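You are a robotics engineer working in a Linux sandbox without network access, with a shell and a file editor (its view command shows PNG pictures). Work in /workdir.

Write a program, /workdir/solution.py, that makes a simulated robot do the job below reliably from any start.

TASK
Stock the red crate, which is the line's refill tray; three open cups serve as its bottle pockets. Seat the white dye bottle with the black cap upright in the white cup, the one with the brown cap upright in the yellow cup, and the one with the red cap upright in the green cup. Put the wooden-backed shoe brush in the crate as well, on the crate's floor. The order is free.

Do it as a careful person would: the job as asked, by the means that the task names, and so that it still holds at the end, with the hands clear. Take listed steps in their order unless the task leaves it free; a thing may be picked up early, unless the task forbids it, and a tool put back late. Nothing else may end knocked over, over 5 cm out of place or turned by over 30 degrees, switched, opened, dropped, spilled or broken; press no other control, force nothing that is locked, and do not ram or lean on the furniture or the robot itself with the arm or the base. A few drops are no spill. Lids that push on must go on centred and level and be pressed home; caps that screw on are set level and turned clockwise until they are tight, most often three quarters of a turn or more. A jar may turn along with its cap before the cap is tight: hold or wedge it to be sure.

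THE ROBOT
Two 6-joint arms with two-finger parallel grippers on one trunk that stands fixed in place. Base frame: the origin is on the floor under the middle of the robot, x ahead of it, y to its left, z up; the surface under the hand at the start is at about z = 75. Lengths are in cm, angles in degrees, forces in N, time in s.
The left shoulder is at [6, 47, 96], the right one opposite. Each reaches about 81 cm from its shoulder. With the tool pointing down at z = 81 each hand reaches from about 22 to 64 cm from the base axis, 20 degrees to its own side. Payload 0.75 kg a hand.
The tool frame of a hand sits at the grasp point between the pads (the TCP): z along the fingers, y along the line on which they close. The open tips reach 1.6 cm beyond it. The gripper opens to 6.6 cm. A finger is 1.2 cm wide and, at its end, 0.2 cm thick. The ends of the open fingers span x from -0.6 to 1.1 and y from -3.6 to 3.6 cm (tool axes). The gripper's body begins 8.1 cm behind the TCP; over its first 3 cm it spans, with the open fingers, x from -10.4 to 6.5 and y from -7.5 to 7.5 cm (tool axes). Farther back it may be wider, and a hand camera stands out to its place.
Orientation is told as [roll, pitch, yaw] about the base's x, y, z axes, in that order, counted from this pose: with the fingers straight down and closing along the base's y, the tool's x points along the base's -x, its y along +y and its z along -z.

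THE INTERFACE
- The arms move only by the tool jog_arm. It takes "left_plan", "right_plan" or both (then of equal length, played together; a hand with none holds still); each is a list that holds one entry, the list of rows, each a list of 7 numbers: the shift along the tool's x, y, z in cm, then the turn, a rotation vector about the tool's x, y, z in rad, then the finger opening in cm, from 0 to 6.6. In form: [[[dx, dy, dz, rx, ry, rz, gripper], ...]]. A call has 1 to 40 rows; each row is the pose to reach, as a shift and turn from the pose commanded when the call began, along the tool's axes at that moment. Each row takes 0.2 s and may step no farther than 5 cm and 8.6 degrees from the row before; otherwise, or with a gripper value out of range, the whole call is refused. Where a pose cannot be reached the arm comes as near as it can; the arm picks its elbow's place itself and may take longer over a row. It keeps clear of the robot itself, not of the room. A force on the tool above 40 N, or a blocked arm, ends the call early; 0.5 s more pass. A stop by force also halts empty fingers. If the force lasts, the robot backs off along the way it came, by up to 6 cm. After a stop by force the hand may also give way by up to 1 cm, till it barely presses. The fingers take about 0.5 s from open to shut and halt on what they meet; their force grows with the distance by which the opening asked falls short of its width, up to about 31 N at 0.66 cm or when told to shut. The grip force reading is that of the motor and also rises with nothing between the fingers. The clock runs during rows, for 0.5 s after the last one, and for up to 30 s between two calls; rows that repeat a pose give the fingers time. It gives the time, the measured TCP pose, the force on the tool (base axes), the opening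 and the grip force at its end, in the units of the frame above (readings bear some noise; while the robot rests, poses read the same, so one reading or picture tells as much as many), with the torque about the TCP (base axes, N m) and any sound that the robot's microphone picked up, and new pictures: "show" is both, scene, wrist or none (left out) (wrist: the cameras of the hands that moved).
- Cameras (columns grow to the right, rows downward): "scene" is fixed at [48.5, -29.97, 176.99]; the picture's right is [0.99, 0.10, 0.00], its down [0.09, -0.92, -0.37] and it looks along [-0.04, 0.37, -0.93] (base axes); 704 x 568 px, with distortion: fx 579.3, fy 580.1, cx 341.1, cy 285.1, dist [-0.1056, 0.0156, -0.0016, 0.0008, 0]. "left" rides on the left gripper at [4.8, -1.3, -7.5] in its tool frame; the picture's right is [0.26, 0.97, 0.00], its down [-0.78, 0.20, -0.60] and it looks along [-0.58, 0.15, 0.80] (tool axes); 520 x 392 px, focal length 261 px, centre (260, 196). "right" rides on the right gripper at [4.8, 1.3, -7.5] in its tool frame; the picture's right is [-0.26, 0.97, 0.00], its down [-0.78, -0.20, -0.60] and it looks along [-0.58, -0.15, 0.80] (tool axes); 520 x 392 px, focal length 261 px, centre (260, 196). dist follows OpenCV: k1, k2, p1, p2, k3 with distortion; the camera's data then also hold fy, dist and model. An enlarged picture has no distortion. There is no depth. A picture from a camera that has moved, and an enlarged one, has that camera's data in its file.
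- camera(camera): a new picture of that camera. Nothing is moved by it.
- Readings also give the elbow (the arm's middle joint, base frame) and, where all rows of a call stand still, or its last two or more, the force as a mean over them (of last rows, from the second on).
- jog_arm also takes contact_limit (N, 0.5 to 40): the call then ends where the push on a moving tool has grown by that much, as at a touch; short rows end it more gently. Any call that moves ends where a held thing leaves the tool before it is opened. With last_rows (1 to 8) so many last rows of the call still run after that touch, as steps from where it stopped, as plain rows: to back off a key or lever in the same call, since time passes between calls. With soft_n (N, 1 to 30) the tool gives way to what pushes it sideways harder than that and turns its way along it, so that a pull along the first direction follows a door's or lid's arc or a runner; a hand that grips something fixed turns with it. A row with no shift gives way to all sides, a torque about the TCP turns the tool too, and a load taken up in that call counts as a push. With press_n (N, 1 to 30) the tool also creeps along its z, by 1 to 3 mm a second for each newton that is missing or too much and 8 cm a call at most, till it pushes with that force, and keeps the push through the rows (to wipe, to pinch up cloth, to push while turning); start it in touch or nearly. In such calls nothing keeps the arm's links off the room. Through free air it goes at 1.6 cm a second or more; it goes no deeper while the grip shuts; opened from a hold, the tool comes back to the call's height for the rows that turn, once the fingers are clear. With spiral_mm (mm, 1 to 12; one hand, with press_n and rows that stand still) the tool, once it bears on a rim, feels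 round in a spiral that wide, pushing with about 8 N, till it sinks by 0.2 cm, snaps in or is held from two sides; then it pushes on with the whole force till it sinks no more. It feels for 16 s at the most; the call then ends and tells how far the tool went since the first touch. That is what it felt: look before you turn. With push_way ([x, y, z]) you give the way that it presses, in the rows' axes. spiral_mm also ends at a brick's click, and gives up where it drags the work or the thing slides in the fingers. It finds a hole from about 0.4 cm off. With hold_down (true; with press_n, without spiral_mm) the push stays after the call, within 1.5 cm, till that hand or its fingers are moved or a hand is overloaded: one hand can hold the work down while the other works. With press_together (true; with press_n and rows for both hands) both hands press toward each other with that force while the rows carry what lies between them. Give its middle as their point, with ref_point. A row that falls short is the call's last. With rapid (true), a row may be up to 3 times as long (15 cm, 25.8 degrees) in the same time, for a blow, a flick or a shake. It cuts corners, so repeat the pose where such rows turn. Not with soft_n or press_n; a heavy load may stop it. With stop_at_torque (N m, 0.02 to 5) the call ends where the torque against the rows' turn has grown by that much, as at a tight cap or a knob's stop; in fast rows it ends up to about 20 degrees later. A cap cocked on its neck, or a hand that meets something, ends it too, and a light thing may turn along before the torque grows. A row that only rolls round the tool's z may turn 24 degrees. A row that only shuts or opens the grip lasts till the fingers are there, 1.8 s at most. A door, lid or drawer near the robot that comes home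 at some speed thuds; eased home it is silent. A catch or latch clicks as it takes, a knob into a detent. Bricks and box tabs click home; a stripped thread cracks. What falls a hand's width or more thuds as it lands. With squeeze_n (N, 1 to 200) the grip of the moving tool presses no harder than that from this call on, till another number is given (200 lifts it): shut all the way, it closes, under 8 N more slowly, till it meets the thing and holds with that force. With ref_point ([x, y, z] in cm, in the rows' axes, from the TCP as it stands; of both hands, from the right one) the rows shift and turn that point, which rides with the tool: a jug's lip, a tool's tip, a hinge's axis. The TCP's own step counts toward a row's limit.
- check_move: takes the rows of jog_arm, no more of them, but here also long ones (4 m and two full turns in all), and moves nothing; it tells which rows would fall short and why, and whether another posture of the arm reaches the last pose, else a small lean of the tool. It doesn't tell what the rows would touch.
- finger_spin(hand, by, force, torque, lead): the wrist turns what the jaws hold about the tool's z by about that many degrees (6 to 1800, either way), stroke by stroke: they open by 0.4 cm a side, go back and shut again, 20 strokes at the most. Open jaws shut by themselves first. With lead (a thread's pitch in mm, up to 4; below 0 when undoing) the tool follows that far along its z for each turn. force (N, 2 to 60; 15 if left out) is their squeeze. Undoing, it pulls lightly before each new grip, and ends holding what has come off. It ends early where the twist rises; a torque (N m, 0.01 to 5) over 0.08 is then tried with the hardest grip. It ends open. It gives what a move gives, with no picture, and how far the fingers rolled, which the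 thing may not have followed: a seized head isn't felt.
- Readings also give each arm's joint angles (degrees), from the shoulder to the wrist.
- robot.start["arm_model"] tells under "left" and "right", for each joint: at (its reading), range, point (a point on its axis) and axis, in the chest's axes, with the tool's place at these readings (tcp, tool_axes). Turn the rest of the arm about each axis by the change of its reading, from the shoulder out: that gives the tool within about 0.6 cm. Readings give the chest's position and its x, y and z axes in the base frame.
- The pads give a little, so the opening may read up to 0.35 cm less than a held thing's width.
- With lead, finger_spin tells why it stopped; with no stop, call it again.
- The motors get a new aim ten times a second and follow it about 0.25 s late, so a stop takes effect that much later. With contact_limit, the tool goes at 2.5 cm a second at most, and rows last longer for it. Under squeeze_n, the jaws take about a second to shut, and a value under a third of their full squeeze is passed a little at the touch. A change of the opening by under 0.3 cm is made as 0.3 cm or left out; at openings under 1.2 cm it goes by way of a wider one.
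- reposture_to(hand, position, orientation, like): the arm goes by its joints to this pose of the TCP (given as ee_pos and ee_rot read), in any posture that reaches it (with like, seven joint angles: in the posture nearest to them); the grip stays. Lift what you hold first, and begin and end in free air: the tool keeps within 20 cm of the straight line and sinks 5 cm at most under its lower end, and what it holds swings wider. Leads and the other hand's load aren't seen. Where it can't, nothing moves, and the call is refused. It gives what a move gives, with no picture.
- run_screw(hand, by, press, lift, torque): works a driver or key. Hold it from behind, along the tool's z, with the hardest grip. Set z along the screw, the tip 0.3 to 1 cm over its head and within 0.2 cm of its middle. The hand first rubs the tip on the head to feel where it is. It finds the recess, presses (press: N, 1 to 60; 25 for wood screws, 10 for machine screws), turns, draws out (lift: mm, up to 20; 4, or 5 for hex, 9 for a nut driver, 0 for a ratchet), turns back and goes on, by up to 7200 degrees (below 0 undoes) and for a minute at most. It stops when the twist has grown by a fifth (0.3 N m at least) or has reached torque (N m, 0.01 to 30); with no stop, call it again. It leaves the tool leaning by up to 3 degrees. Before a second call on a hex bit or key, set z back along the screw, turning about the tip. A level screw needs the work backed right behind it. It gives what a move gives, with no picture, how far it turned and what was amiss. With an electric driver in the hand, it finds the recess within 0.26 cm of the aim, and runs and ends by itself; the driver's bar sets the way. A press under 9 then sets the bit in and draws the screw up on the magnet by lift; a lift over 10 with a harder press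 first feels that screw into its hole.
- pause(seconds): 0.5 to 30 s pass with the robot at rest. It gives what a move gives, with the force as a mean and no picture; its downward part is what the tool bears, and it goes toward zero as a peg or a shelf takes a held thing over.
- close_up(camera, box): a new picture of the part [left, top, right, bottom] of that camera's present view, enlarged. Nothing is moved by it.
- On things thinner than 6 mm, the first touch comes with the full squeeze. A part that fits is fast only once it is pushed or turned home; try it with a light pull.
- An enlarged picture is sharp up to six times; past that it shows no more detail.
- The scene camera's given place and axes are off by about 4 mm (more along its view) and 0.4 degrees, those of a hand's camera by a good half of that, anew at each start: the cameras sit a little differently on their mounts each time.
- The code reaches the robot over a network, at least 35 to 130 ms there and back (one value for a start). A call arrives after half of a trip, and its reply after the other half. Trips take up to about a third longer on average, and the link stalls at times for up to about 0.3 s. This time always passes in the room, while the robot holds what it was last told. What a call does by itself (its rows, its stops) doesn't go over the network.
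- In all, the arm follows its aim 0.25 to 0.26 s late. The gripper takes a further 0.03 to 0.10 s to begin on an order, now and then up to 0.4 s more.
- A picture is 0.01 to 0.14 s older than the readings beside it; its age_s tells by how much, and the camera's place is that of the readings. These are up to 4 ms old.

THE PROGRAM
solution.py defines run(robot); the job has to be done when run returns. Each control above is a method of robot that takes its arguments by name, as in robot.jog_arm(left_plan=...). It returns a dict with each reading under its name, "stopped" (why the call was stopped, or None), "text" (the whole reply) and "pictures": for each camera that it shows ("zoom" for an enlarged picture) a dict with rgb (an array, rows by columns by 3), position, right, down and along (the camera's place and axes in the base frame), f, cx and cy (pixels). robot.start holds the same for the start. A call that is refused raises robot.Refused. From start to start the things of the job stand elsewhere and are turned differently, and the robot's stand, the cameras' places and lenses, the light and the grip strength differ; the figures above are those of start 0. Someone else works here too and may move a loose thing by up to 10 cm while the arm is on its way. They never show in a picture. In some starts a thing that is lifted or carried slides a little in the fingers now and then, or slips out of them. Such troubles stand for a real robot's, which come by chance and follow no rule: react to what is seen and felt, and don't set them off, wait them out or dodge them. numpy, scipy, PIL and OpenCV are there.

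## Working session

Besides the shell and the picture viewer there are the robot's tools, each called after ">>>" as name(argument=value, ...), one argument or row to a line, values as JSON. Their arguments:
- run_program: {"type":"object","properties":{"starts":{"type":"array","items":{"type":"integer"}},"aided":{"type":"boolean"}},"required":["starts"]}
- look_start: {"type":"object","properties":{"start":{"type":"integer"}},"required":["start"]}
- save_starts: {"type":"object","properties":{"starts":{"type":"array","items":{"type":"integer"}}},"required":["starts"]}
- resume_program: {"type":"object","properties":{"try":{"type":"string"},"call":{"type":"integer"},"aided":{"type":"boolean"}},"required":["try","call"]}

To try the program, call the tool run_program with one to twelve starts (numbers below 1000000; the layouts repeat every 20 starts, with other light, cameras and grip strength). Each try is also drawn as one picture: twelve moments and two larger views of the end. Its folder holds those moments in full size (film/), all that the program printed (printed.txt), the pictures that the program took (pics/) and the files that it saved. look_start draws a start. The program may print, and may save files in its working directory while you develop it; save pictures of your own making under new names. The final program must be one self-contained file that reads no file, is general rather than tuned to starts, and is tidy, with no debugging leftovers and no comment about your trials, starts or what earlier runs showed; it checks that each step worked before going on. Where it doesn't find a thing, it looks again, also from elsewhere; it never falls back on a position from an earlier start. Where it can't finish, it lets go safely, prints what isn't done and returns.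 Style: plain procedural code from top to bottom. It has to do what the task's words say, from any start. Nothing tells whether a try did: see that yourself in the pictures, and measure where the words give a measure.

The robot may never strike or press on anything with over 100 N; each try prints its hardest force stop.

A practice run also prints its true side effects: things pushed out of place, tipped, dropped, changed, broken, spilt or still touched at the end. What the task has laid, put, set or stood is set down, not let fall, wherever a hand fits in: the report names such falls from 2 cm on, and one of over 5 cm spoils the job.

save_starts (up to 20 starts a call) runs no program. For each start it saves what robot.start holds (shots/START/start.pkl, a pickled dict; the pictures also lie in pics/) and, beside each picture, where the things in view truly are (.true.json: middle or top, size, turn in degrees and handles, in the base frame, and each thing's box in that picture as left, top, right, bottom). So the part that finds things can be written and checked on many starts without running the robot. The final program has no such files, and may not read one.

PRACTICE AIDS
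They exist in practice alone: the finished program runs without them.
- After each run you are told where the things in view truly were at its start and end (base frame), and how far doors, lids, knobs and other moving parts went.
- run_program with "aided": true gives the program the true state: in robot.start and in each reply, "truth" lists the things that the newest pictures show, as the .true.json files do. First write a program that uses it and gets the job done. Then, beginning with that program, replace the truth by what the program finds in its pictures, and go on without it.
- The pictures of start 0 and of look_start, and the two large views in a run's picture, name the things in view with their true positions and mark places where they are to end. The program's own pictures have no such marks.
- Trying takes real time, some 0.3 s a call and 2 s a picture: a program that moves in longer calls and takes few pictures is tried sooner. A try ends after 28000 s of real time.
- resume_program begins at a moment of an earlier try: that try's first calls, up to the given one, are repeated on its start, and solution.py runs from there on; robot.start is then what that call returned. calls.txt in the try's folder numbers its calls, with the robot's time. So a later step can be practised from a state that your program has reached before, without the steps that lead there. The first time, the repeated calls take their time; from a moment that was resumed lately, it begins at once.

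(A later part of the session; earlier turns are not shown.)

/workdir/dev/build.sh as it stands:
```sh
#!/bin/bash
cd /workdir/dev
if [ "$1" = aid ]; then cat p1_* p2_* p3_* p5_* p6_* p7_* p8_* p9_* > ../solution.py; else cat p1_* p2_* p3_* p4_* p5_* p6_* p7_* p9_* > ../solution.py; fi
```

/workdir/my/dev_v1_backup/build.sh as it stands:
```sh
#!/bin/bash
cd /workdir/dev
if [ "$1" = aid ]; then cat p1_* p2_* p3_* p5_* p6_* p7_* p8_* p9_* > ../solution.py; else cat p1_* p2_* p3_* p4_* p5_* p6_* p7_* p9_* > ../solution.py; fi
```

```bash
cd /workdir; sed -n 1000,1458p solution.py
```

```text
        cost = shift ** 2 / 35 + tilt ** 2 / 700 + abs(lean) / 10 + 3 * inset
        yield cost, compose((frame[0], frame[1] @ turn("z", end)), grasp)


def grasps(things, name, hold):
    """Ways in which a hand can get at a thing, as plans that lack their end, the cheapest first."""
    pose, ranked, tight = things[name], [], []
    for hand in HANDS:
        for cost, tool in brush_grasps(pose, hold) if name == "brush" else bottle_grasps(hand, pose, hold):
            angles = wrist_angles(hand, within_reach(hand, tool)) if stretch(hand, tool) < REACH + 0.5 else None
            if angles is not None:
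                crossing = max(abs(bearing_of(hand, tool[0])) - 45, 0)
                ranked.append((cost + crossing / 4 + abs(angles[2]) / 150 + strain(hand, tool), hand, tool))
    for cost, hand, tool in sorted(ranked, key=lambda option: option[0]):
        gap = free_way(things, hand, name, hold, tool, pose)
        plan = {"name": name, "hand": hand, "hold": hold, "tool": tool, "cost": cost - min(gap, 1.5),
                "spot": None, "final": False}
        if gap > {"cap": 1.0, "rake": -0.3}.get(hold, 0.4):
            yield plan
        elif gap > -0.3 and hold in ("hinge", "body"):
            tight.append({**plan, "cost": cost + 6 - 6 * gap})
    yield from sorted(tight, key=lambda plan: plan["cost"])


def hangs_ahead(name, held):
    """Whether a bottle is held by its cap from a slant, so that it may face any way when upright."""
    return name in CUP_FOR and held[1][0, 2] < -0.35 and held[1][2, 2] < -0.3 and abs(held[0][2]) > 4


def holding_pose(hand, name, held, spot):
    """The tool pose that has a held thing at a spot."""
    if not (stands(spot) and hangs_ahead(name, held)):
        return compose(spot, inverse(held))
    axis = held[1][:, 2]
    axes = aim(bearing_of(hand, spot[0]), angle_between(axis, -UP), -heading(-axis))
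    return spot[0] - axes @ held[0], axes


def goal_spots(things, name):
    """The poses in which a thing may end."""
    if name in CUP_FOR:
        seat = raised(things[CUP_FOR[name]], CUP_FLOOR)
        return [seat] if apart(seat, {n: things[n] for n in things if n != name}) else []
    screens = screens_of(things, but=[name])
    axes = turn("z", -heading(things[name][1][:, 0])) @ nearest_roll(things[name][1], BRUSH_ROLLS)
    spots = [compose(things["crate"], laid(name, np.array([along, across, CRATE_FLOOR]), turn("z", skew) @ axes))
             for along, across, skew in itertools.product(np.arange(-8, 8.1), np.arange(-8, 8.1), (-10, 0, 10))]
    spots = [spot for spot in spots if clearance(to_world(spot, THING_POINTS[name]), screens, floor=0) > 1.2]
    return spots + [swung(spot, turn("z", 180), handle(name, spot)) for spot in spots]


def can_begin(job, plan):
    """Whether there is a way from the hand's parking place to just above a grasp."""
    hand, above = plan["hand"], approach(plan["tool"])[0]
    return route(hand, parking(hand), above, screens_of(job["things"]), HAND_POINTS[OPEN]) is not None


def direct_plans(things, name):
    """Plans that put a thing in its place or, for a fallen bottle, stand it up."""
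    pose = things[name]
    hold = "across" if name == "brush" else "cap" if stands(pose) else "hinge"
    if hold == "hinge":
        yield from grasps(things, name, hold)
        return
    spots, screens = goal_spots(things, name), screens_of(things, but=[name])
    for plan in grasps(things, name, hold):
        hand, held, ends = plan["hand"], compose(inverse(plan["tool"]), pose), []
        for spot in spots:
            end = holding_pose(hand, name, held, spot)
            if stretch(hand, end) < REACH + 0.5 and wrist_angles(hand, within_reach(hand, end)) is not None:
                gap = clearance(to_world(end, HAND_POINTS[OPEN]), screens)
                ends.append((strain(hand, end) - min(gap, 2), spot, end))
        for cost, spot, end in sorted(ends, key=lambda option: option[0])[:3]:
            if free_way(things, hand, name, hold, end, spot) > (1.0 if hold == "cap" else 0.2):
                yield {**plan, "cost": plan["cost"] + cost, "spot": spot, "final": True}
                break


def spare_spots(job, hand, name, hold, held, pose):
    """Bare places where a thing, held at a pose, could be set down for the time being."""
    things, screens = job["things"], screens_of(job["things"], but=[name])
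    lying = hold == "body"
    axes = turn_onto(pose[1][:, 2], flat(pose[1][:, 2]) if lying else UP) @ pose[1]
    if name == "brush":
        axes = nearest_roll(pose[1], BRUSH_ROLLS)
    places = GRID[::6, ::6].reshape(-1, 2)
    costs = (np.abs(np.linalg.norm(places - SHOULDER[hand][:2], axis=1) - 45) / 8
             + np.linalg.norm(places - handle(name, pose)[:2], axis=1) / 10)
    options = []
    for cost, place in sorted(zip(costs, map(tuple, places)))[:350]:
        for angle in (0, -30, 30, -60, 60, -100, 100):
            spot = laid(name, resting(things, np.array(place)), turn("z", angle) @ axes)
            points = to_world(spot, THING_POINTS[name])
            inside = in_crate(things, spot[0])
            room = 3.0 if inside and not lying else job["room"][cells_at(points)].min()
            room = min(room, clearance(points, screens, floor=0)) if room > 1.5 else room
            if room > 1.5:
                options.append((cost + abs(angle) / 60 + inside - min(room, 6) / 2, spot))
    for _, spot in sorted(options, key=lambda option: option[0])[:150]:
        if free_way(things, hand, name, "body" if lying else "across" if name == "brush" else "cap",
                    holding_pose(hand, name, held, spot), spot) > (0.0 if lying else 1.0):
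            yield spot


def handy_spot(job, hand, name, hold, held, pose):
    """A spare spot from which the job can go on, or None."""
    spots = itertools.islice(spare_spots(job, hand, name, hold, held, pose), 0, 40, 3)
    return next((spot for spot in spots if any(direct_plans({**job["things"], name: spot}, name))), None)


def relay_plans(job, name):
    """Plans that only move a thing to where it is easier to take."""
    pose = job["things"][name]
    hold = "across" if name == "brush" else "cap" if stands(pose) else "body"
    for plan in itertools.islice(filter(lambda plan: can_begin(job, plan), grasps(job["things"], name, hold)), 3):
        spot = handy_spot(job, plan["hand"], name, hold, compose(inverse(plan["tool"]), pose), pose)
        if spot:
            yield {**plan, "spot": spot}


def rake_plans(things, name):
    """Plans that draw the brush sideways, off something that leaves no room for a finger."""
    pose, screens = things[name], screens_of(things, but=[name])
    for plan in grasps(things, name, "rake") if name == "brush" else ():
        side = np.cross(UP, pose[1][:, 0])
        stroke = -np.sign(side @ plan["tool"][1][:, 2]) * RAKE_STROKE * side
        spot, end = (pose[0] + stroke, pose[1]), (plan["tool"][0] + stroke, plan["tool"][1])
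        if (clearance(to_world(spot, THING_POINTS[name]), screens, floor=0) > 2
                and free_way(things, plan["hand"], name, "rake", end, spot) > 0.5):
            yield {**plan, "spot": spot}


def meets_body(job, plan):
    """Whether the robot would refuse a grasp for coming too near itself."""
    hand, (position, axes) = plan["hand"], plan["tool"]
    poses = [within_reach(hand, pose) for pose in (*approach(plan["tool"]), (position - [0.6, 0, 0], axes))]
    rows = rows_from(job["command"][hand], poses, HOLDS[plan["hold"]][0])
    return "robot's body" in job["robot"].check_move(**{hand + "_plan": [rows]})["text"]


def rotated(items, by):
    return items[by % len(items):] + items[:by % len(items)] if items else items


def choose_plan(job, todo):
    """The next move.  As tries come to nothing, other grasps, other kinds of move and other things go first."""
    things = job["things"]
    for name in sorted(todo, key=lambda name: job["tries"][name] // 4):
        if {name, "crate", CUP_FOR.get(name, "crate")} <= set(things):
            misses = job["misses"][name]
            kinds = [direct_plans(things, name), relay_plans(job, name), rake_plans(things, name)]
            for kind in rotated(kinds, misses // 4):
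                for plan in rotated(sorted(itertools.islice(kind, 10), key=lambda plan: plan["cost"]), misses // 2 * 3):
                    if can_begin(job, plan) and not meets_body(job, plan):
                        return plan
    return None


# ---------------------------------------------------------------- taking and putting

def travel(job, hand, goal, name=None, held=None):
    """Swing a hand, with what it holds, to a pose above the things.  Returns whether it got there."""
    screens = screens_of(job["things"], but=[name]) + arm_screens(tool_pose(job, OTHER[hand]), OPEN)
    points = np.vstack([HAND_POINTS[OPEN], to_world(held, THING_POINTS[name])]) if name else HAND_POINTS[OPEN]
    bow = route(hand, tool_pose(job, hand), goal, screens, points, SAG - 1 if name else 0)
    if bow is None:
        return False
    if name in CUP_FOR:
        goal = raised(goal, 1.5)
    return follow(job, hand, arc(hand, job["command"][hand], goal, 2.2 if name else 3.5, *bow)) is None


def park(job, hand):
    """Take an empty hand back along its fingers, up, and out of the scene camera's way."""
    now = tool_pose(job, hand)
    if now[0][2] < TRAVEL_HEIGHT - 1:
        above, near = approach(raised((now[0], job["command"][hand][1]), 1.5))
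        follow(job, hand, line(job["command"][hand], near, 1.5) + line(near, above, 3))
    job["grip"][hand] = OPEN
    for _ in range(3):
        if np.linalg.norm(tool_pose(job, hand)[0] - parking(hand)[0]) < 4 or travel(job, hand, parking(hand)):
            break
        position, axes = job["command"][hand]
        go_straight(job, hand, (position + 5 * UP + 3 * unit(flat(SHOULDER[hand] - position)), axes), 2.5)


def undisturbed(job):
    """Whether all that the scene camera can see past the arms is still where it was."""
    view, things = scene_view(job), job["things"]
    for name, pose in things.items():
        if len(outline(view, name, pose, screens_of(things, but=[name]))[0]) > 25:
            match, seen = settle(view, name, pose, things)
            if match < 0.3 or np.linalg.norm(seen[0] - pose[0]) > 2:
                return False
    return True


def steer(job, plan):
    """Bring the hand to a plan's grasp by its own camera.  Returns the thing's pose in the tool frame."""
    name, hand, tool = plan["name"], plan["hand"], plan["tool"]
    others = {n: pose for n, pose in job["things"].items() if n != name}
    pose = job["things"][name]
    grasp = compose(inverse(pose), tool)
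    above, near = approach(tool)
    if plan["hold"] == "cap":
        dip = turn("y", np.clip(angle_between(tool[1][:, 2], -UP) - 35, 0, 12))
        above, near = ((position, axes @ dip) for position, axes in (above, near))
    job["grip"][hand] = HOLDS[plan["hold"]][0]
    if not travel(job, hand, above) or not (job["misses"][name] % 3 == 2 or undisturbed(job)):
        return None
    if go_straight(job, hand, near, 2.5):
        return None
    for look, back in enumerate((3.0, 0.2, 0, 0, 0, 0, 0, 0)):
        view, now = hand_view(job, hand)
        pose, match = sight(view, name, pose, others, 60 if look == 0 else 24)
        goal = compose(pose, grasp)
        error = to_local(now, goal[0])
        if match < 0.4 or np.linalg.norm(goal[0] - tool[0]) > 4:
            return None
        if look > 1 and np.all(np.abs(error) < np.array([0.22, 0.3, 0.28]) + 0.08 * max(look - 4, 0)):
            return compose(inverse(now), pose)
        turning = (look < 2,) * 3
        if plan["hold"] == "cap":
            goal, turning = (goal[0], tool[1]), (look == 0, 0, look == 0)
        if correct(job, hand, backed(goal, back), turning=turning):
            return None
    return None


def grips(job, hand):
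    """Whether the shut fingers still have something between them."""
    return job["grip"][hand] == 0 and opening_of(job, hand) > 1.8


def take(job, plan):
    """Grip a thing and lift it clear of the crate.  Returns its pose in the tool frame, or None."""
    name, hand, hold = plan["name"], plan["hand"], plan["hold"]
    opening, squeeze, (narrowest, widest) = HOLDS[hold]
    held = steer(job, plan)
    if held is None:
        return None
    job["set down"].discard(name)
    width = set_grip(job, hand, 0.0, squeeze)
    if not narrowest < width < widest:
        set_grip(job, hand, opening)
        return None
    now = tool_pose(job, hand)
    rise = lifted(plan["tool"], job["things"][name], name, hold)[0][2] - plan["tool"][0][2]
    top = raised((now[0], job["command"][hand][1]), rise + (1.5 if hold == "across" else SAG))
    if hold == "hinge":
        top = unrolled(top, compose(now, held))
        go_straight(job, hand, raised(top, min(6 - rise, 0)), 0.9)
    go_straight(job, hand, top, 0.9 if hold == "hinge" else 1.5)
    if hold == "hinge" and grips(job, hand):
        set_grip(job, hand, 0.0)
    if not grips(job, hand):
        return None
    view, now = hand_view(job, hand)
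    poses = [compose(now, held)]
    if hold == "hinge":
        axis, pivot = poses[0][1][:, 2], handle(name, poses[0])
        across = now[1][:, 1]
        swings = [turn_vector(turn_onto(axis, UP - part * across[2] * across)) for part in (1, 0.5, 0)]
        poses = [swung(poses[0], turn_by(swing * share), pivot)
                 for swing in swings for share in (1.0, 1.07, *np.arange(0.93, 0, -0.07), 0.0)]
    pose, match = max((sight(view, name, pose, {}, 20) for pose in poses), key=lambda seen: seen[1])
    return compose(inverse(now), pose if match > 0.4 else poses[0])


def rake(job, plan):
    """Hook the shut fingertips over the brush's edge and draw it aside."""
    hand, stroke = plan["hand"], plan["spot"][0] - job["things"][plan["name"]][0]
    if steer(job, plan):
        down = raised(job["command"][hand], -RAKE_HOVER - 1.2)
        end = down[0] + stroke, down[1]
        follow(job, hand, line(job["command"][hand], down, 0.5) + line(down, end, 0.6) + line(end, raised(end, 2), 1))


def levelled(hand, tool, axis):
    """Tool axes that bring a held bottle's axis upright by the wrist's pitch and roll alone."""
    across = turn("z", bearing_of(hand, tool[0]))[:, 1]
    wanted = turn_vector(turn_onto(axis, UP))
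    pitch, roll, _ = np.linalg.lstsq(np.c_[across, tool[1][:, 2], axis], wanted, rcond=0.05)[0]
    return turn_by(pitch * across) @ turn_by(roll * tool[1][:, 2]) @ tool[1]


def post_watcher(job, plan):
    """Bring the free hand's camera to look at a plan's spot.  Returns the camera's true pose, or None."""
    name, hand, tool, spot = plan["name"], plan["hand"], plan["tool"], plan["spot"]
    down = holding_pose(hand, name, compose(inverse(tool), job["things"][name]), spot)
    poses = [raised(spot, height) for height in (12, 3)]
    holder = [raised(down, 12), raised(down, 3), tool, approach(tool)[0]]
    for post in watch_posts(job, OTHER[hand], name, poses, holder)[:40:8]:
        if travel(job, OTHER[hand], post):
            things, match, view = register(hand_view(job, OTHER[hand])[0], job["things"])
            if sum(match.values()) > 2.0:
                job["things"] = things
                return view["pose"]
    return None


def put(job, plan, held, camera):
    """Carry the held thing to its place and lower it there under the other hand's eye."""
    name, hand, spot, things = plan["name"], plan["hand"], plan["spot"], job["things"]
    over = lifted(holding_pose(hand, name, held, spot), spot, name, plan["hold"])
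    if not travel(job, hand, raised(over, 1), name, held):
        return False
    mouth = height_of(CUP_FOR[name]) - CUP_FLOOR if name in CUP_FOR else CRATE_HEIGHT - CRATE_FLOOR
    wanted, before, slack = np.inf, np.inf, 0.3 if name in CUP_FOR else 0.5
    for look in range(18):
        view, now = hand_view(job, OTHER[hand])[0], tool_pose(job, hand)
        expected = compose(now, held)
        seen, match = track({**view, "pose": camera}, {**things, name: expected}, name, sure=wanted < mouth)
        pose = seen[name] if match[name] > 0.4 else expected
        held = compose(inverse(now), pose)
        target = raised(seen[CUP_FOR[name]], CUP_FLOOR) if name in CUP_FOR else spot
        pivot, aimed = (pose[0], target[0]) if name in CUP_FOR else (handle(name, pose), handle(name, target))
        height, offset = pivot[2] - aimed[2], np.linalg.norm(flat(aimed - pivot))
        axes = levelled(hand, now, pose[1][:, 2]) if name in CUP_FOR else target[1] @ pose[1].T @ now[1]
        askew = np.degrees(np.linalg.norm(turn_vector(attainable(job, hand, (now[0], axes)) @ now[1].T)))
        if not grips(job, hand) or (look == 0 and match.get(CUP_FOR.get(name), 1) < 0.25):
            return False
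        if height < 0.35 or (wanted < 0 and height < 1.0):
            set_grip(job, hand, OPEN)
            return True
        if height < mouth - 0.7:
            wanted = 2.0 if height > 3 and name not in CUP_FOR else -0.7
        elif wanted < mouth:
            sinking = height < before - 0.5 and offset < 2 * slack
            wanted = mouth - 2.0 if sinking else mouth + 3.0
        elif look > 0 and height < mouth + 3 and offset < slack + 0.02 * look and askew < 3 + 0.3 * look:
            wanted = mouth - 2.0
        else:
            wanted = max(min(height - 1.0, mouth + 2.2), mouth + 0.9)
        if wanted < mouth and name in CUP_FOR:
            axes = now[1]
        goal, before = aimed + wanted * UP, height
        axes = attainable(job, hand, (goal + now[0] - pivot, axes))
        if correct(job, hand, (goal - axes @ to_local(now, pivot), axes), 1.0):
            return False
    return False


def set_down(job, hand, name, held, spot):
    """Set the held thing down on a bare spot, going by the arm's readings."""
    now, tool = tool_pose(job, hand), holding_pose(hand, name, held, spot)
    rise = lifted(now, compose(now, held), name, "body")[0][2] - now[0][2]
    if rise > 1 and go_straight(job, hand, raised(job["command"][hand], rise + 1)):
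        return False
    if not travel(job, hand, raised(lifted(tool, spot, name, "body"), 1), name, held):
        return False
    for height in (5.0, 1.5, -0.8):
        if not grips(job, hand) or correct(job, hand, raised(tool, height), 1.0, turning=(height > 1,) * 3):
            return False
    set_grip(job, hand, AJAR if opening_of(job, hand) < 4 else OPEN)
    job["things"][name] = spot
    return True


def let_go(job, plan, held):
    """Leave a thing that is still in the hand on the first spot that will take it."""
    name, hand, hold = plan["name"], plan["hand"], plan["hold"]
    pose = compose(tool_pose(job, hand), held)
    spots = [] if plan["final"] else [plan["spot"] or handy_spot(job, hand, name, hold, held, pose)]
    spots += [job["things"][name]] if hold != "hinge" else []
    for spot in itertools.chain(spots, itertools.islice(spare_spots(job, hand, name, hold, held, pose), 0, 30, 6)):
        if not grips(job, hand) or (spot and set_down(job, hand, name, held, spot)):
            return
    lowest = to_world(compose(tool_pose(job, hand), held), THING_POINTS[name])[:, 2].min()
    go_straight(job, hand, raised(job["command"][hand], TABLE - lowest - 1), 0.5, contact_limit=20)


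def carry_out(job, plan):
    """Make one move.  The hand ends empty and open; the next survey tells what came of it."""
    name, hand = plan["name"], plan["hand"]
    camera, held = post_watcher(job, plan) if plan["final"] else None, None
    if plan["hold"] == "rake":
        rake(job, plan)
    elif camera or not plan["final"]:
        held = take(job, plan)
    if held and plan["final"] and put(job, plan, held, camera):
        job["set down"].add(name)
    elif held and grips(job, hand):
        let_go(job, plan, held)
    if job["grip"][hand] == 0:
        set_grip(job, hand, HOLDS[plan["hold"]][0])
    job["tries"][name] += 1
    job["misses"][name] += 1
    park(job, hand)
    park(job, OTHER[hand])


# ---------------------------------------------------------------- the job

def survey(job):
    """Find all things anew: in the scene picture, and where it doesn't show one, with the hands."""
    known, found = job["things"], {}
    for _ in range(2):
        view = with_table(scene_view(job))
        found.update(find_things(view, [name for name in SHAPE if name not in found], {**known, **found}))
        if len(found) == len(SHAPE):
            break
    job["room"] = view["room"]
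    job["things"] = {**known, **found}
    for hand, bearing in (("left", -35), ("left", 0), ("right", 35), ("right", 0)):
        missing = [name for name in SHAPE if name not in found and (name in LOOSE or name not in known)]
        if missing:
            park(job, OTHER[hand])
            if travel(job, hand, (SHOULDER[hand] + turn("z", bearing) @ [33.0, 0, 14], aim(bearing, 0))):
                view = hand_view(job, hand)[0]
                if "crate" in job["things"]:
                    _, match, placed = register(view, job["things"])
                    view = placed if match["crate"] > 0.5 else view
                found.update(find_things(with_table(view), missing, job["things"]))
                job["things"].update(found)
    job["things"] = {name: pose for name, pose in job["things"].items() if name in found or name not in LOOSE}
    for name in set(LOOSE) & set(found) & set(known):
        if np.linalg.norm(handle(name, found[name]) - handle(name, known[name])) > 3:
            job["misses"][name] = 0
    for hand in HANDS:
        park(job, hand)


def in_place(job, name):
    """Whether a thing was set down by the hand and is now seen where it belongs."""
    things = job["things"]
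    if name not in things or name not in job["set down"]:
        return False
    pose = things[name]
    if name in CUP_FOR:
        return stands(pose) and cup_round(things, pose[0]) == CUP_FOR[name] and pose[0][2] < TABLE + 3
    ends = handle(name, pose) + np.outer((-7, 7), pose[1][:, 0])
    return all(in_crate(things, end) and end[2] < TABLE + CRATE_FLOOR + 3.5 for end in ends)


def run(robot):
    job = {"robot": robot, "reading": robot.start, "grip": dict.fromkeys(HANDS, OPEN), "things": {},
           "set down": set(), "tries": dict.fromkeys(LOOSE, 0), "misses": dict.fromkeys(LOOSE, 0)}
    views = {hand: make_view(robot.start["pictures"][hand]) for hand in HANDS}
    job["command"] = {hand: tool_pose(job, hand) for hand in HANDS}
    job["mount"] = {hand: compose(inverse(tool_pose(job, hand)), views[hand]["pose"]) for hand in HANDS}
    job["lens"] = views["left"]
    for hand in HANDS:
        park(job, hand)
    moves, stalls = 0, 0
    while True:
        survey(job)
        todo = [name for name in LOOSE if not in_place(job, name)]
        if not todo or moves == 24 or stalls == 2:
            break
        plan = choose_plan(job, todo)
        if plan:
            carry_out(job, plan)
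        moves, stalls = moves + 1, 0 if plan else stalls + 1
    for name in todo:
        print(f"Not done: the {name} is not in the {CUP_FOR.get(name, 'crate')}"
              + ("." if name in job["things"] else " and can't be found."))
    if not todo:
        print("Done: the three bottles stand in their cups and the brush lies in the crate.")
```

```bash
cd /workdir; ls runs | tail -30; cat dev/p9_debug.py; cat dev/brief.py; ls runs/*028* | head -40
```

```text
021_start23
021_start26
021_start30
022_start30
023_start23
023_start26
023_start30
023_start32
024_start23
024_start26
024_start27
024_start32
025_start23
025_start26
025_start27
026_start23
026_start26
026_start31
027_start23
027_start31
028_start40
028_start41
028_start45
028_start47
028_start48
028_start49
028_start53
028_start54
028_start56
028_start59

import pickle, time, traceback
np.set_printoptions(precision=2, suppress=True, linewidth=200)
NAMES={'black dye bottle':'black bottle','brown dye bottle':'brown bottle','red dye bottle':'red bottle','shoe brush':'brush','reject crate':'crate','mixing cup':'white cup','batch cup':'yellow cup','used glue cup':'green cup'}
def true_things(tr):
    T={t['name']:t for t in tr}; out={}
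    for n,m in NAMES.items():
        if n not in T: continue
        t=T[n]; c=np.array(t['centre'],float)
        if 'bottle' in n:
            ax=unit(np.array(T[n+' cap']['centre'])-c) if n+' cap' in T and t['tilt']>0 else (UP if t['tilt']<45 else turn('z',t['yaw']+90)[:,0])
            out[m]=(c-7.4*ax,turn_onto(UP,ax))
        else:
            R=turn('z',t['yaw'])@turn('x',t['tilt'] if t['tilt']>20 else 0); out[m]=(c-R[:,2]*t['size'][2]/2,R)
    for n,m in {'mix cup':'white cup','mixed cup':'yellow cup','dirty cup':'green cup'}.items():
        if n in T and m not in out: out[m]=(np.array(T[n]['top'])-0.4*UP,np.eye(3))
    return out
DBG = {"calls": [], "views": [], "n": 0, "truth": None, "clock": 0}
class Spy:
    def __init__(s, robot): s.r = robot; s.start = robot.start; s.Refused = robot.Refused; DBG["calls"].append(("start", {}, robot.start))
    def resumed(s):
        if s.start.get("clock") != 0:
            s.start = {**s.r.pause(seconds=0.5), "pictures": {h: s.r.camera(camera=h)["pictures"][h] for h in HANDS}}
            DBG["calls"][0] = ("start", {}, s.start); DBG["resumed"] = True
        return s
    def __getattr__(s, k):
        def f(**kw):
            r = getattr(s.r, k)(**kw); DBG["n"] += 1
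            DBG["calls"].append((k, kw, r)); DBG["clock"] = r.get("clock", DBG["clock"])
            if r.get("truth") and r.get("pictures"): DBG["truth"] = r["truth"]
            if r.get("stopped"): debug("STOP", r["stopped"][:110])
            if "out of reach" in r.get("text", ""): debug("SHORT", re.search("out of reach.*", r["text"]).group()[45:170])
            for key in r:
                if "sound" in key or "heard" in key: debug("SOUND", key, r[key])
            return r
        return f
def debug(*a, pose=None, view=None, things=None, target=None):
    extra = ""
    if pose and DBG["truth"]:
        T = true_things(DBG["truth"])
        if pose[0] in T:
            t = T[pose[0]]
            extra = f" | off {(pose[1][0] - t[0] if pose[0] != 'brush' else handle('brush', pose[1]) - handle('brush', t)).round(1)} ax {np.degrees(np.cross(t[1][:, 2], pose[1][1][:, 2])[:2]).round(1)}"
    if view is not None:
        DBG["views"].append({"n": DBG["n"], "tag": a[0], "pose": view["pose"], "screens": view["screens"], "things": things or dict([pose]), "name": pose[0] if pose else None})
        extra += f" v{len(DBG['views']) - 1}"
    DBG["out"].write(f"{DBG['n']} {DBG['clock']:.0f}s " + " ".join(str(x) for x in a).replace("np.float64", "") + extra + "\n"); DBG["out"].flush()
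_in_place = in_place
def in_place(job, name):
    if DBG.pop("resumed", None): job["set down"] |= set(LOOSE)
    return _in_place(job, name)
_run = run
def run(robot):
    DBG["out"] = open("out.txt", "w")
    try: _run(Spy(robot).resumed())
    finally:
        DBG["out"].close(); DBG.pop("out"); pickle.dump(DBG, open("log.pkl", "wb"))
import sys,glob,re
run=int(sys.argv[1]); pat=sys.argv[2] if len(sys.argv)>2 else 'STOP|SOUND|CHANGED|no plan|None'
for d in sorted(glob.glob(f'/workdir/runs/{run:03d}_*'),key=lambda d:int(d.split('start')[1])):
    print('==',d.split('/')[-1])
    for l in open(d+'/out.txt'):
        if re.search(pat,l): print('  ',re.sub(r' +',' ',l.strip()).replace(' bottle','').replace("'",'')[:210])
runs/028_start40:
calls.txt
film
film.png
pics
printed.txt
solution.py

runs/028_start41:
calls.txt
film
film.png
pics
printed.txt
solution.py

runs/028_start45:
calls.txt
film
film.png
pics
printed.txt
solution.py

runs/028_start47:
calls.txt
film
film.png
pics
printed.txt
solution.py

runs/028_start48:
calls.txt
film
film.png
pics
printed.txt
solution.py
```

```bash
cd /workdir; md5sum solution.py my/final_v1.py; cp -r dev my/dev_v1_backup 2>/dev/null; bash dev/build.sh; python3 -c "import ast;ast.parse(open('solution.py').read())"; wc -l solution.py; cat runs/028_start56/calls.txt | head -5; wc -l runs/028_start{56,48,41,54}/calls.txt
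```

```text
69e89c0f4071af2b2a1104611c4ff343  solution.py
69e89c0f4071af2b2a1104611c4ff343  my/final_v1.py
1529 solution.py
1 4.8 s jog_arm
2 10.9 s jog_arm
3 10.9 s camera
4 18.1 s check_move
5 24.9 s jog_arm
  223 runs/028_start56/calls.txt
  295 runs/028_start48/calls.txt
  172 runs/028_start41/calls.txt
  150 runs/028_start54/calls.txt
  840 total
```

>>> run_program(
  starts=[56,48,41,54],
  aided=true,
)

```text
start 56: the program ran to its end; ended at 341 s after 195 calls; force stops 3, the hardest at 40 N; side effects: none; picture: runs/029_start56/film.png
truly, at the start (base frame, cm): black dye bottle middle [46.0, 36.0, 82.4], turned -90.0 degrees; mix cup top [60.0, 21.0, 75.8], turned -90.0 degrees; brown dye bottle middle [59.0, 36.0, 82.4], turned -90.0 degrees; mixed cup top [60.0, 10.0, 75.8], turned -90.0 degrees; red dye bottle middle [43.0, -16.0, 82.4], turned -90.0 degrees; dirty cup top [60.0, -1.0, 75.8], turned -90.0 degrees; shoe brush middle [60.0, -17.0, 76.9], turned 0.0 degrees; reject crate middle [54.0, 10.0, 80.0], turned -90.0 degrees; red dye bottle cap middle [43.0, -16.0, 89.2], turned -90.0 degrees; black dye bottle cap middle [46.0, 36.0, 89.2], turned -90.0 degrees; brown dye bottle cap middle [59.0, 36.0, 89.2], turned -90.0 degrees; mixing cup middle [60.0, 21.0, 79.9], turned -90.0 degrees; batch cup middle [60.0, 10.0, 79.9], turned -90.0 degrees; used glue cup middle [60.0, -1.0, 79.4], turned -90.0 degrees; outsole middle [50.4, -43.0, 78.6], turned -86.0 degrees; outsole middle [50.4, -42.0, 77.3], turned -90.0 degrees
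truly, at the end (base frame, cm): black dye bottle middle [59.9, 20.6, 83.2], turned -102.0 degrees; brown dye bottle middle [60.2, 9.9, 83.2], turned -115.0 degrees; red dye bottle middle [59.5, -0.8, 83.2], turned -89.0 degrees; dirty cup top [59.8, -1.1, 75.8], turned -90.0 degrees; shoe brush middle [47.4, 1.6, 77.3], turned 89.0 degrees; reject crate middle [53.8, 9.8, 80.0], turned -90.0 degrees; outsole middle [50.4, -43.0, 78.6], turned -86.0 degrees; outsole middle [50.4, -42.0, 77.3], turned -90.0 degrees
Done: the three bottles stand in their cups and the brush lies in the crate.

start 48: the program ran to its end; ended at 229 s after 128 calls; force stops 0; side effects: none; picture: runs/029_start48/film.png
truly, at the start (base frame, cm): black dye bottle middle [36.0, 21.0, 82.4], turned -90.0 degrees; mix cup top [50.0, 6.0, 75.8], turned -90.0 degrees; brown dye bottle middle [49.0, 21.0, 82.4], turned -90.0 degrees; mixed cup top [50.0, -5.0, 75.8], turned -90.0 degrees; red dye bottle middle [33.0, -31.0, 82.4], turned -90.0 degrees; dirty cup top [50.0, -16.0, 75.8], turned -90.0 degrees; shoe brush middle [50.0, -32.0, 76.9], turned 0.0 degrees; reject crate middle [44.0, -5.0, 80.0], turned -90.0 degrees; black dye bottle cap middle [36.0, 21.0, 89.2], turned -90.0 degrees; red dye bottle cap middle [33.0, -31.0, 89.2], turned -90.0 degrees; brown dye bottle cap middle [49.0, 21.0, 89.2], turned -90.0 degrees; used glue cup middle [50.0, -16.0, 79.4], turned -90.0 degrees; mixing cup middle [50.0, 6.0, 79.9], turned -90.0 degrees; batch cup middle [50.0, -5.0, 79.9], turned -90.0 degrees
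truly, at the end (base frame, cm): black dye bottle middle [50.4, 6.0, 83.2], turned -92.0 degrees; mix cup top [50.0, 6.0, 75.8], turned -90.0 degrees; brown dye bottle middle [50.3, -4.7, 83.2], turned -107.0 degrees; red dye bottle middle [50.6, -16.2, 83.2], turned -84.0 degrees; dirty cup top [50.0, -16.0, 75.8], turned -90.0 degrees; shoe brush middle [39.2, -11.0, 77.3], turned -92.0 degrees; reject crate middle [44.0, -5.0, 80.0], turned -90.0 degrees; outsole middle [40.3, -58.0, 78.6], turned -86.0 degrees; outsole middle [40.3, -57.0, 77.3], turned -90.0 degrees; pattern board middle [46.0, -61.0, 75.8], turned -88.0 degrees; outsole middle [52.3, -60.9, 78.6], turned -79.0 degrees; outsole middle [52.3, -60.0, 77.3], turned -82.0 degrees
Done: the three bottles stand in their cups and the brush lies in the crate.

start 41: the program ran to its end; ended at 231 s after 131 calls; force stops 0; side effects: none; picture: runs/029_start41/film.png
truly, at the start (base frame, cm): black dye bottle middle [36.0, 36.0, 82.4], turned -90.0 degrees; mix cup top [50.0, 21.0, 75.8], turned -90.0 degrees; brown dye bottle middle [49.0, 36.0, 82.4], turned -90.0 degrees; mixed cup top [50.0, 10.0, 75.8], turned -90.0 degrees; red dye bottle middle [33.0, -16.0, 82.4], turned -90.0 degrees; dirty cup top [50.0, -1.0, 75.8], turned -90.0 degrees; shoe brush middle [50.0, -17.0, 76.9], turned 0.0 degrees; reject crate middle [44.0, 10.0, 80.0], turned -90.0 degrees; red dye bottle cap middle [33.0, -16.0, 89.2], turned -90.0 degrees; black dye bottle cap middle [36.0, 36.0, 89.2], turned -90.0 degrees; brown dye bottle cap middle [49.0, 36.0, 89.2], turned -90.0 degrees; used glue cup middle [50.0, -1.0, 79.4], turned -90.0 degrees; mixing cup middle [50.0, 21.0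, 79.9], turned -90.0 degrees; batch cup middle [50.0, 10.0, 79.9], turned -90.0 degrees
truly, at the end (base frame, cm): black dye bottle middle [50.4, 21.4, 83.2], turned -106.0 degrees; mix cup top [50.0, 21.0, 75.8], turned -90.0 degrees; brown dye bottle middle [50.3, 10.2, 83.2], turned -120.0 degrees; red dye bottle middle [50.1, -0.9, 83.2], turned -90.0 degrees; dirty cup top [50.0, -1.0, 75.8], turned -90.0 degrees; shoe brush middle [39.0, 2.0, 77.3], turned -91.0 degrees; reject crate middle [44.0, 10.0, 80.0], turned -90.0 degrees; outsole middle [40.3, -43.0, 78.6], turned -86.0 degrees; outsole middle [40.3, -42.0, 77.3], turned -90.0 degrees; pattern board middle [46.0, -46.0, 75.8], turned -88.0 degrees; outsole middle [52.3, -45.9, 78.6], turned -79.0 degrees; outsole middle [52.3, -45.0, 77.3], turned -82.0 degrees
Done: the three bottles stand in their cups and the brush lies in the crate.

start 54: the program ran to its end; ended at 214 s after 127 calls; force stops 0; side effects: none; picture: runs/029_start54/film.png
truly, at the start (base frame, cm): black dye bottle middle [41.0, 41.0, 82.4], turned -90.0 degrees; mix cup top [55.0, 26.0, 75.8], turned -90.0 degrees; brown dye bottle middle [54.0, 41.0, 82.4], turned -90.0 degrees; mixed cup top [55.0, 15.0, 75.8], turned -90.0 degrees; red dye bottle middle [38.0, -11.0, 82.4], turned -90.0 degrees; dirty cup top [55.0, 4.0, 75.8], turned -90.0 degrees; shoe brush middle [55.0, -12.0, 76.9], turned 0.0 degrees; reject crate middle [49.0, 15.0, 80.0], turned -90.0 degrees; red dye bottle cap middle [38.0, -11.0, 89.2], turned -90.0 degrees; black dye bottle cap middle [41.0, 41.0, 89.2], turned -90.0 degrees; brown dye bottle cap middle [54.0, 41.0, 89.2], turned -90.0 degrees; used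 glue cup middle [55.0, 4.0, 79.4], turned -90.0 degrees; batch cup middle [55.0, 15.0, 79.9], turned -90.0 degrees; mixing cup middle [55.0, 26.0, 79.9], turned -90.0 degrees; outsole middle [45.3, -38.0, 78.6], turned -86.0 degrees; outsole middle [45.3, -37.0, 77.3], turned -90.0 degrees
truly, at the end (base frame, cm): black dye bottle middle [55.3, 25.4, 83.2], turned -101.0 degrees; brown dye bottle middle [55.3, 14.3, 83.2], turned -115.0 degrees; red dye bottle middle [55.2, 3.3, 83.2], turned -92.0 degrees; dirty cup top [54.8, 3.3, 75.8], turned -90.0 degrees; shoe brush middle [42.8, 6.2, 77.3], turned 89.0 degrees; reject crate middle [48.8, 14.3, 80.0], turned -90.0 degrees; outsole middle [45.3, -38.0, 78.6], turned -86.0 degrees; outsole middle [45.3, -37.0, 77.3], turned -90.0 degrees
Done: the three bottles stand in their cups and the brush lies in the crate.
```

```bash
cd /workdir; cp my/final_v1.py solution.py; python3 dev/brief.py 29 'STOP|SHORT|no plan|DISTURBED|MISSING|let go|plan|SOUND'; echo; sed -n 1,90p runs/029_start56/out.txt | cut -c1-260
```

```text
== 029_start41
   4 11s plan brush across -2.45 right [ 32.51 55.55 78.6 0. -0. -33.04] (array([38.42, 1.94, 75.4 ]), -90)
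   37 80s plan black cap -0.5 left [-20.5 30.94 89.97 -30. -0. -0. ] (array([49.42, 20.95, 75.8 ]), 0)
   70 129s plan brown cap -0.5 left [-14.56 43.38 89.97 -30. 0. 0. ] (array([49.42, 9.98, 75.8 ]), 0)
   101 180s plan red cap 1.65 right [ 49.58 39.96 89.88 -40. 0. 0. ] (array([49.31, -1.12, 75.8 ]), 0)
== 029_start48
   4 11s plan brush across -3.08 right [ 18.08 47.11 78.6 -0. 0. -18.48] (array([ 39.9 , -11.24, 75.4 ]), -90)
   37 80s plan black cap 0.0 left [-40.1 39.94 89.93 -35. 0. 0. ] (array([50.97, 5.87, 75.8 ]), 0)
   68 128s plan brown cap 1.53 left [-30.66 50.47 89.76 -50. 0. 0. ] (array([50.84, -5.34, 75.8 ]), 0)
   82 150s SHORT n: row 2 (row 2: the arm cant take that pose from this posture; short by 1.3 cm and 0.0 degrees)
   100 181s plan red cap -0.5 right [ 29.63 31.38 89.97 -30. -0. -0. ] (array([ 50.82, -16.16, 75.8 ]), 0)
== 029_start54
   4 10s plan brush across 0.42 right [ 38.15 57.09 78.6 -9.53 -7.33 -37.25] (array([43.86, 7.23, 75.4 ]), 90)
   33 69s plan black cap -0.5 left [ -8.91 35.66 89.97 -30. 0. 0. ] (array([55.65, 25.78, 75.8 ]), 0)
   64 114s plan brown cap 0.0 left [ -6.49 48.5 89.93 -35. 0. 0. ] (array([55.54, 14.66, 75.8 ]), 0)
   95 163s plan red cap 2.72 right [ 47.87 48.19 89.69 -55. -0. -0. ] (array([55.6 , 3.76, 75.8 ]), 0)
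== 029_start56
   4 11s plan brush across -0.64 right [ 31.25 56.97 78.6 -5.14 -3.11 -31.09] (array([48.65, 1.29, 75.4 ]), 90)
   38 64s STOP stopped in row 4 (right hand): the force on the tool passed its limit at 40 N (the readings are from after the
   41 67s STOP stopped in row 4 (right hand): the force on the tool passed its limit at 40 N (the readings are from after the
   42 69s STOP stopped in row 7 (right hand): the force on the tool passed its limit at 40 N (the readings are from after the
   42 69s let go brush [ 59.71 -17.44 75. ]
   53 99s plan brush across -0.74 right [ 30.63 56.65 78.6 -5.27 -2.86 -28.43] (array([48.7 , 1.34, 75.4 ]), 90)
   66 132s plan brush across -0.79 right [ 22.67 59.49 78.6 -11.18 -4.38 -21.1 ] (array([47.7 , 1.36, 75.4 ]), 90)
   103 191s plan black cap 0.0 left [-16.59 41.11 89.93 -35. 0. 0. ] (array([59.66, 20.09, 75.8 ]), 0)
   134 240s plan brown cap 1.05 left [-12.68 53.44 89.82 -45. 0. 0. ] (array([59.61, 9.08, 75.8 ]), 0)
   165 292s plan red cap 1.5 right [ 39.73 47.17 89.76 -50. -0. -0. ] (array([59.47, -1.66, 75.8 ]), 0)

0 0s travel left [ 24.13  55.45 110.  ] (0, 0)
1 5s travel right [ 24.13 -55.45 110.  ] (0, 0)
3 11s found crate 0.89 | off [-0.3 -0.7 -0. ] ax [-0. -0.]
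3 11s found white cup 0.98 | off [-0.3 -0.8 -0. ] ax [0. 0.]
3 11s found yellow cup 1.0 | off [-0.3 -0.8 -0. ] ax [0. 0.]
3 11s found green cup 0.74 | off [-0.3 -0.5  0. ] ax [0. 0.]
3 11s found red bottle 1.0 0 | off [-0.2 -0.4 -0. ] ax [-0.  0.]
3 11s found brown bottle 0.94 0 | off [-0.2 -0.9 -0. ] ax [0. 0.]
3 11s found black bottle 0.85 0 | off [-0.1 -0.9 -0. ] ax [0. 0.]
3 11s found brush 1.0 | off [-0.3 -0.4 -0. ] ax [-0.  0.]
4 11s plan brush across -0.64 right [ 31.25  56.97  78.6   -5.14  -3.11 -31.09] (array([48.65,  1.29, 75.4 ]), 90)
4 11s travel left [ 36.12   5.21 111.12] (0, 0)
6 26s register {'crate': 0.78, 'white cup': 0.95, 'yellow cup': 0.93, 'green cup': 1.0} v0
6 26s travel right [ 53.98 -17.44  99.  ] (0, 0)
10 33s take brush 3.0 match 0.99 error [-0.56  1.21  7.6 ] | off [0.2 0.7 0.1] ax [ 2.6 -1.7] v1
12 35s take brush 0.2 match 0.95 error [ 0.42 -0.52  3.29] | off [0.  0.5 0.1] ax [ 3.8 -2.3] v2
14 37s take brush 0 match 0.92 error [ 0.16 -0.44  0.04] | off [-0.   0.2  0.2] ax [ 3.7 -2. ] v3
16 38s take brush 0 match 0.9 error [-0.41  0.17 -0.96] | off [0.  0.2 0.3] ax [ 3.7 -2.1] v4
18 39s take brush 0 match 0.9 error [-0.37  0.21 -0.56] | off [0.  0.2 0.3] ax [ 3.6 -2.1] v5
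20 40s take brush 0 match 0.94 error [ 0.34 -0.1   0.59] | off [-0.   0.3  0.2] ax [ 3.9 -2.1] v6
22 41s take brush 0 match 0.93 error [ 0.35 -0.14  0.33] | off [-0.   0.3  0.2] ax [ 3.8 -2.1] v7
23 43s width 5.13
25 46s lifted brush match 0.75 w 5.13 slid [-0.03  0.06 -0.15] tilt 8 | off [-0.1  0.4  0.3] ax [ 5.5 -5.7] v8
25 46s travel right [48.59 -3.37 93.39] (0, 0)
27 53s put brush [0.81] error [  1.14   1.02 -14.57] askew 3.9 w 5.13 | off [-1.2 -0.4  1. ] ax [ 10.2 -13.1] v9
29 55s put brush [0.79] error [  0.39  -0.22 -13.48] askew 1.6 w 5.13 | off [-1.4 -0.5  1.3] ax [ 13.6 -14.4] v10
31 56s put brush [0.86] error [  0.27  -0.06 -11.74] askew 0.4 w 5.13 | off [-1.7 -0.6  1.5] ax [ 12.3 -12.4] v11
33 58s put brush [0.85] error [ 0.03  0.18 -7.8 ] askew 0.1 w 5.13 | off [-1.7 -0.5  1.7] ax [ 8.2 -8.3] v12
35 60s put brush [0.7] error [-0.18  0.06 -2.24] askew 0.3 w 5.13 | off [-1.6 -0.4  1.8] ax [ 5.  -5.1] v13
37 62s put brush [0.69] error [-0.51 -0.46 -1.92] askew 0.4 w 5.16 | off [-1.6 -0.3  1.9] ax [ 6.2 -6.2] v14
38 64s STOP stopped in row 4 (right hand): the force on the tool passed its limit at 40 N (the readings are from after the
40 66s put brush [0.68] error [-0.82 -0.63 -1.23] askew 0.2 w 5.05 | off [-1.3 -0.3  1.2] ax [ 6.6 -6.3] v15
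41 67s STOP stopped in row 4 (right hand): the force on the tool passed its limit at 40 N (the readings are from after the
42 69s STOP stopped in row 7 (right hand): the force on the tool passed its limit at 40 N (the readings are from after the
42 69s let go brush [ 59.71 -17.44  75.  ]
43 72s travel right [ 55.05 -17.38  93.39] (0, 3)
45 82s set down brush 5.0 [ 0.08 -0.02  5.08]
46 83s set down brush 1.5 [0.32 0.13 1.91]
47 85s set down brush -0.8 [ 0.06  0.11 -0.57]
49 89s travel right [ 24.13 -55.45 110.  ] (0, 0)
50 93s travel left [ 24.13  55.45 110.  ] (0, 0)
52 99s found crate 0.88 | off [-0.3 -0.7 -0. ] ax [-0. -0.]
52 99s found white cup 0.98 | off [-0.2 -0.7 -0. ] ax [0. 0.]
52 99s found yellow cup 0.99 | off [-0.2 -0.7 -0. ] ax [0. 0.]
52 99s found green cup 0.74 | off [-0.3 -0.5  0. ] ax [0. 0.]
52 99s found red bottle 1.0 0 | off [-0.2 -0.4 -0. ] ax [-0.  0.]
52 99s found brown bottle 0.93 0 | off [-0.2 -0.9 -0. ] ax [0. 0.]
52 99s found black bottle 0.89 0 | off [-0.1 -0.9 -0. ] ax [0. 0.]
52 99s found brush 1.0 | off [-0.3 -0.5 -0. ] ax [-0. -0.]
53 99s plan brush across -0.74 right [ 30.63  56.65  78.6   -5.27  -2.86 -28.43] (array([48.7 ,  1.34, 75.4 ]), 90)
53 99s travel left [ 36.16   5.26 111.12] (0, 0)
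55 110s register {'crate': 0.79, 'white cup': 0.95, 'yellow cup': 0.98, 'green cup': 1.0} v16
55 110s travel right [ 54.02 -18.16  99.  ] (0, 0)
59 117s take brush 3.0 match 0.99 error [-0.22  0.96  8.23] | off [0.1 0.9 0.1] ax [ 2.5 -1.6] v17
61 119s take brush 0.2 match 0.11 error [-0.25 -0.13  2.19] | off [-6.   6.5  0.6] ax [ 3.1 -2.1] v18
62 122s travel right [ 24.13 -55.45 110.  ] (0, 0)
63 126s travel left [ 24.13  55.45 110.  ] (0, 0)
65 132s found crate 0.9 | off [-0.3 -0.6 -0. ] ax [-0.  0.]
65 132s found white cup 0.98 | off [-0.2 -0.7 -0. ] ax [0. 0.]
65 132s found yellow cup 1.0 | off [-0.2 -0.7 -0. ] ax [0. 0.]
65 132s found green cup 0.74 | off [-0.3 -0.5  0. ] ax [0. 0.]
65 132s found red bottle 1.0 0 | off [-0.2 -0.4 -0. ] ax [-0.  0.]
65 132s found brown bottle 0.93 0 | off [-0.2 -0.9 -0. ] ax [0. 0.]
65 132s found black bottle 0.89 0 | off [-0.1 -0.9 -0. ] ax [0. 0.]
65 132s found brush 1.0 | off [-0.4 -0.4 -0. ] ax [-0. -0.]
66 132s plan brush across -0.79 right [ 22.67  59.49  78.6  -11.18  -4.38 -21.1 ] (array([47.7 ,  1.36, 75.4 ]), 90)
66 132s travel left [ 35.16   5.28 111.12] (0, 0)
68 143s register {'crate': 0.87, 'white cup': 0.97, 'yellow cup': 0.97, 'green cup': 1.0} v19
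68 143s travel right [ 59.44 -24.1   99.  ] (0, 0)
72 150s take brush 3.0 match 0.98 error [-0.69  0.88  7.57] | off [0.3 0.5 0.3] ax [ 0.2 -2.3] v20
74 152s take brush 0.2 match 0.9 error [ 0.24 -0.11  2.91] | off [0.1 0.4 0.3] ax [ 3.8 -2.2] v21
76 153s take brush 0 match 0.82 error [ 0.46 -0.65  0.65] | off [0.1 0.2 0.4] ax [ 3.7 -2.1] v22
78 155s take brush 0 match 0.89 error [-0.3  -0.21 -0.39] | off [0.1 0.  0.4] ax [ 3.6 -2.4] v23
80 156s take brush 0 match 0.85 error [-0.26  0.03 -0.41] | off [0.1 0.  0.4] ax [ 3.5 -2.5] v24
82 157s take brush 0 match 0.88 error [-0.23  0.12 -0.17] | off [0.1 0.  0.4] ax [ 3.4 -2.4] v25
83 158s width 5.13
85 161s lifted brush match 0.61 w 5.13 slid [-0.02 -0.09 -0.12] tilt 7 | off [0.1 0.1 0.5] ax [ 4.4 -5.2] v26
85 161s travel right [47.64 -3.81 92.85] (0, 0)
87 168s put brush [0.86] error [  0.04   1.23 -12.22] askew 2.8 w 5.13 | off [-0.  -0.4 -0.2] ax [ 4.7 -4.9] v27
89 169s put brush [0.8] error [ -0.02  -0.13 -11.67] askew 0.9 w 5.13 | off [ 0.1 -0.3 -0.3] ax [ 5.8 -5.2] v28
91 171s put brush [0.81] error [-0.11 -0.25 -9.25] askew 0.1 w 5.13 | off [ 0.1 -0.3 -0.5] ax [ 3.3 -3. ] v29
93 172s put brush [0.96] error [-0.11 -0.2  -7.71] askew 0.2 w 5.13 | off [ 0.  -0.2 -0.5] ax [ 1.2 -1. ] v30
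95 175s put brush [0.83] error [-0.01 -0.07 -2.05] askew 0.4 w 5.13 | off [ 0.  -0.3 -0.5] ax [-0.2  0.1] v31
97 176s put brush [0.87] error [ 0.05 -0.21  0.47] askew 0.4 w 5.13 | off [-0.1 -0.2 -0.7] ax [ 0.2 -0.3] v32
99 180s travel right [ 24.13 -55.45 110.  ] (0, 0)
100 186s travel left [ 24.13  55.45 110.  ] (0, 0)
102 191s found crate 0.86 | off [-0.3 -0.7 -0. ] ax [-0. -0.]
102 191s found white cup 0.98 | off [-0.2 -0.7 -0. ] ax [0. 0.]
102 191s found yellow cup 0.98 | off [-0.2 -0.7 -0. ] ax [0. 0.]
102 191s found green cup 0.74 | off [-0.3 -0.6  0. ] ax [0. 0.]
```

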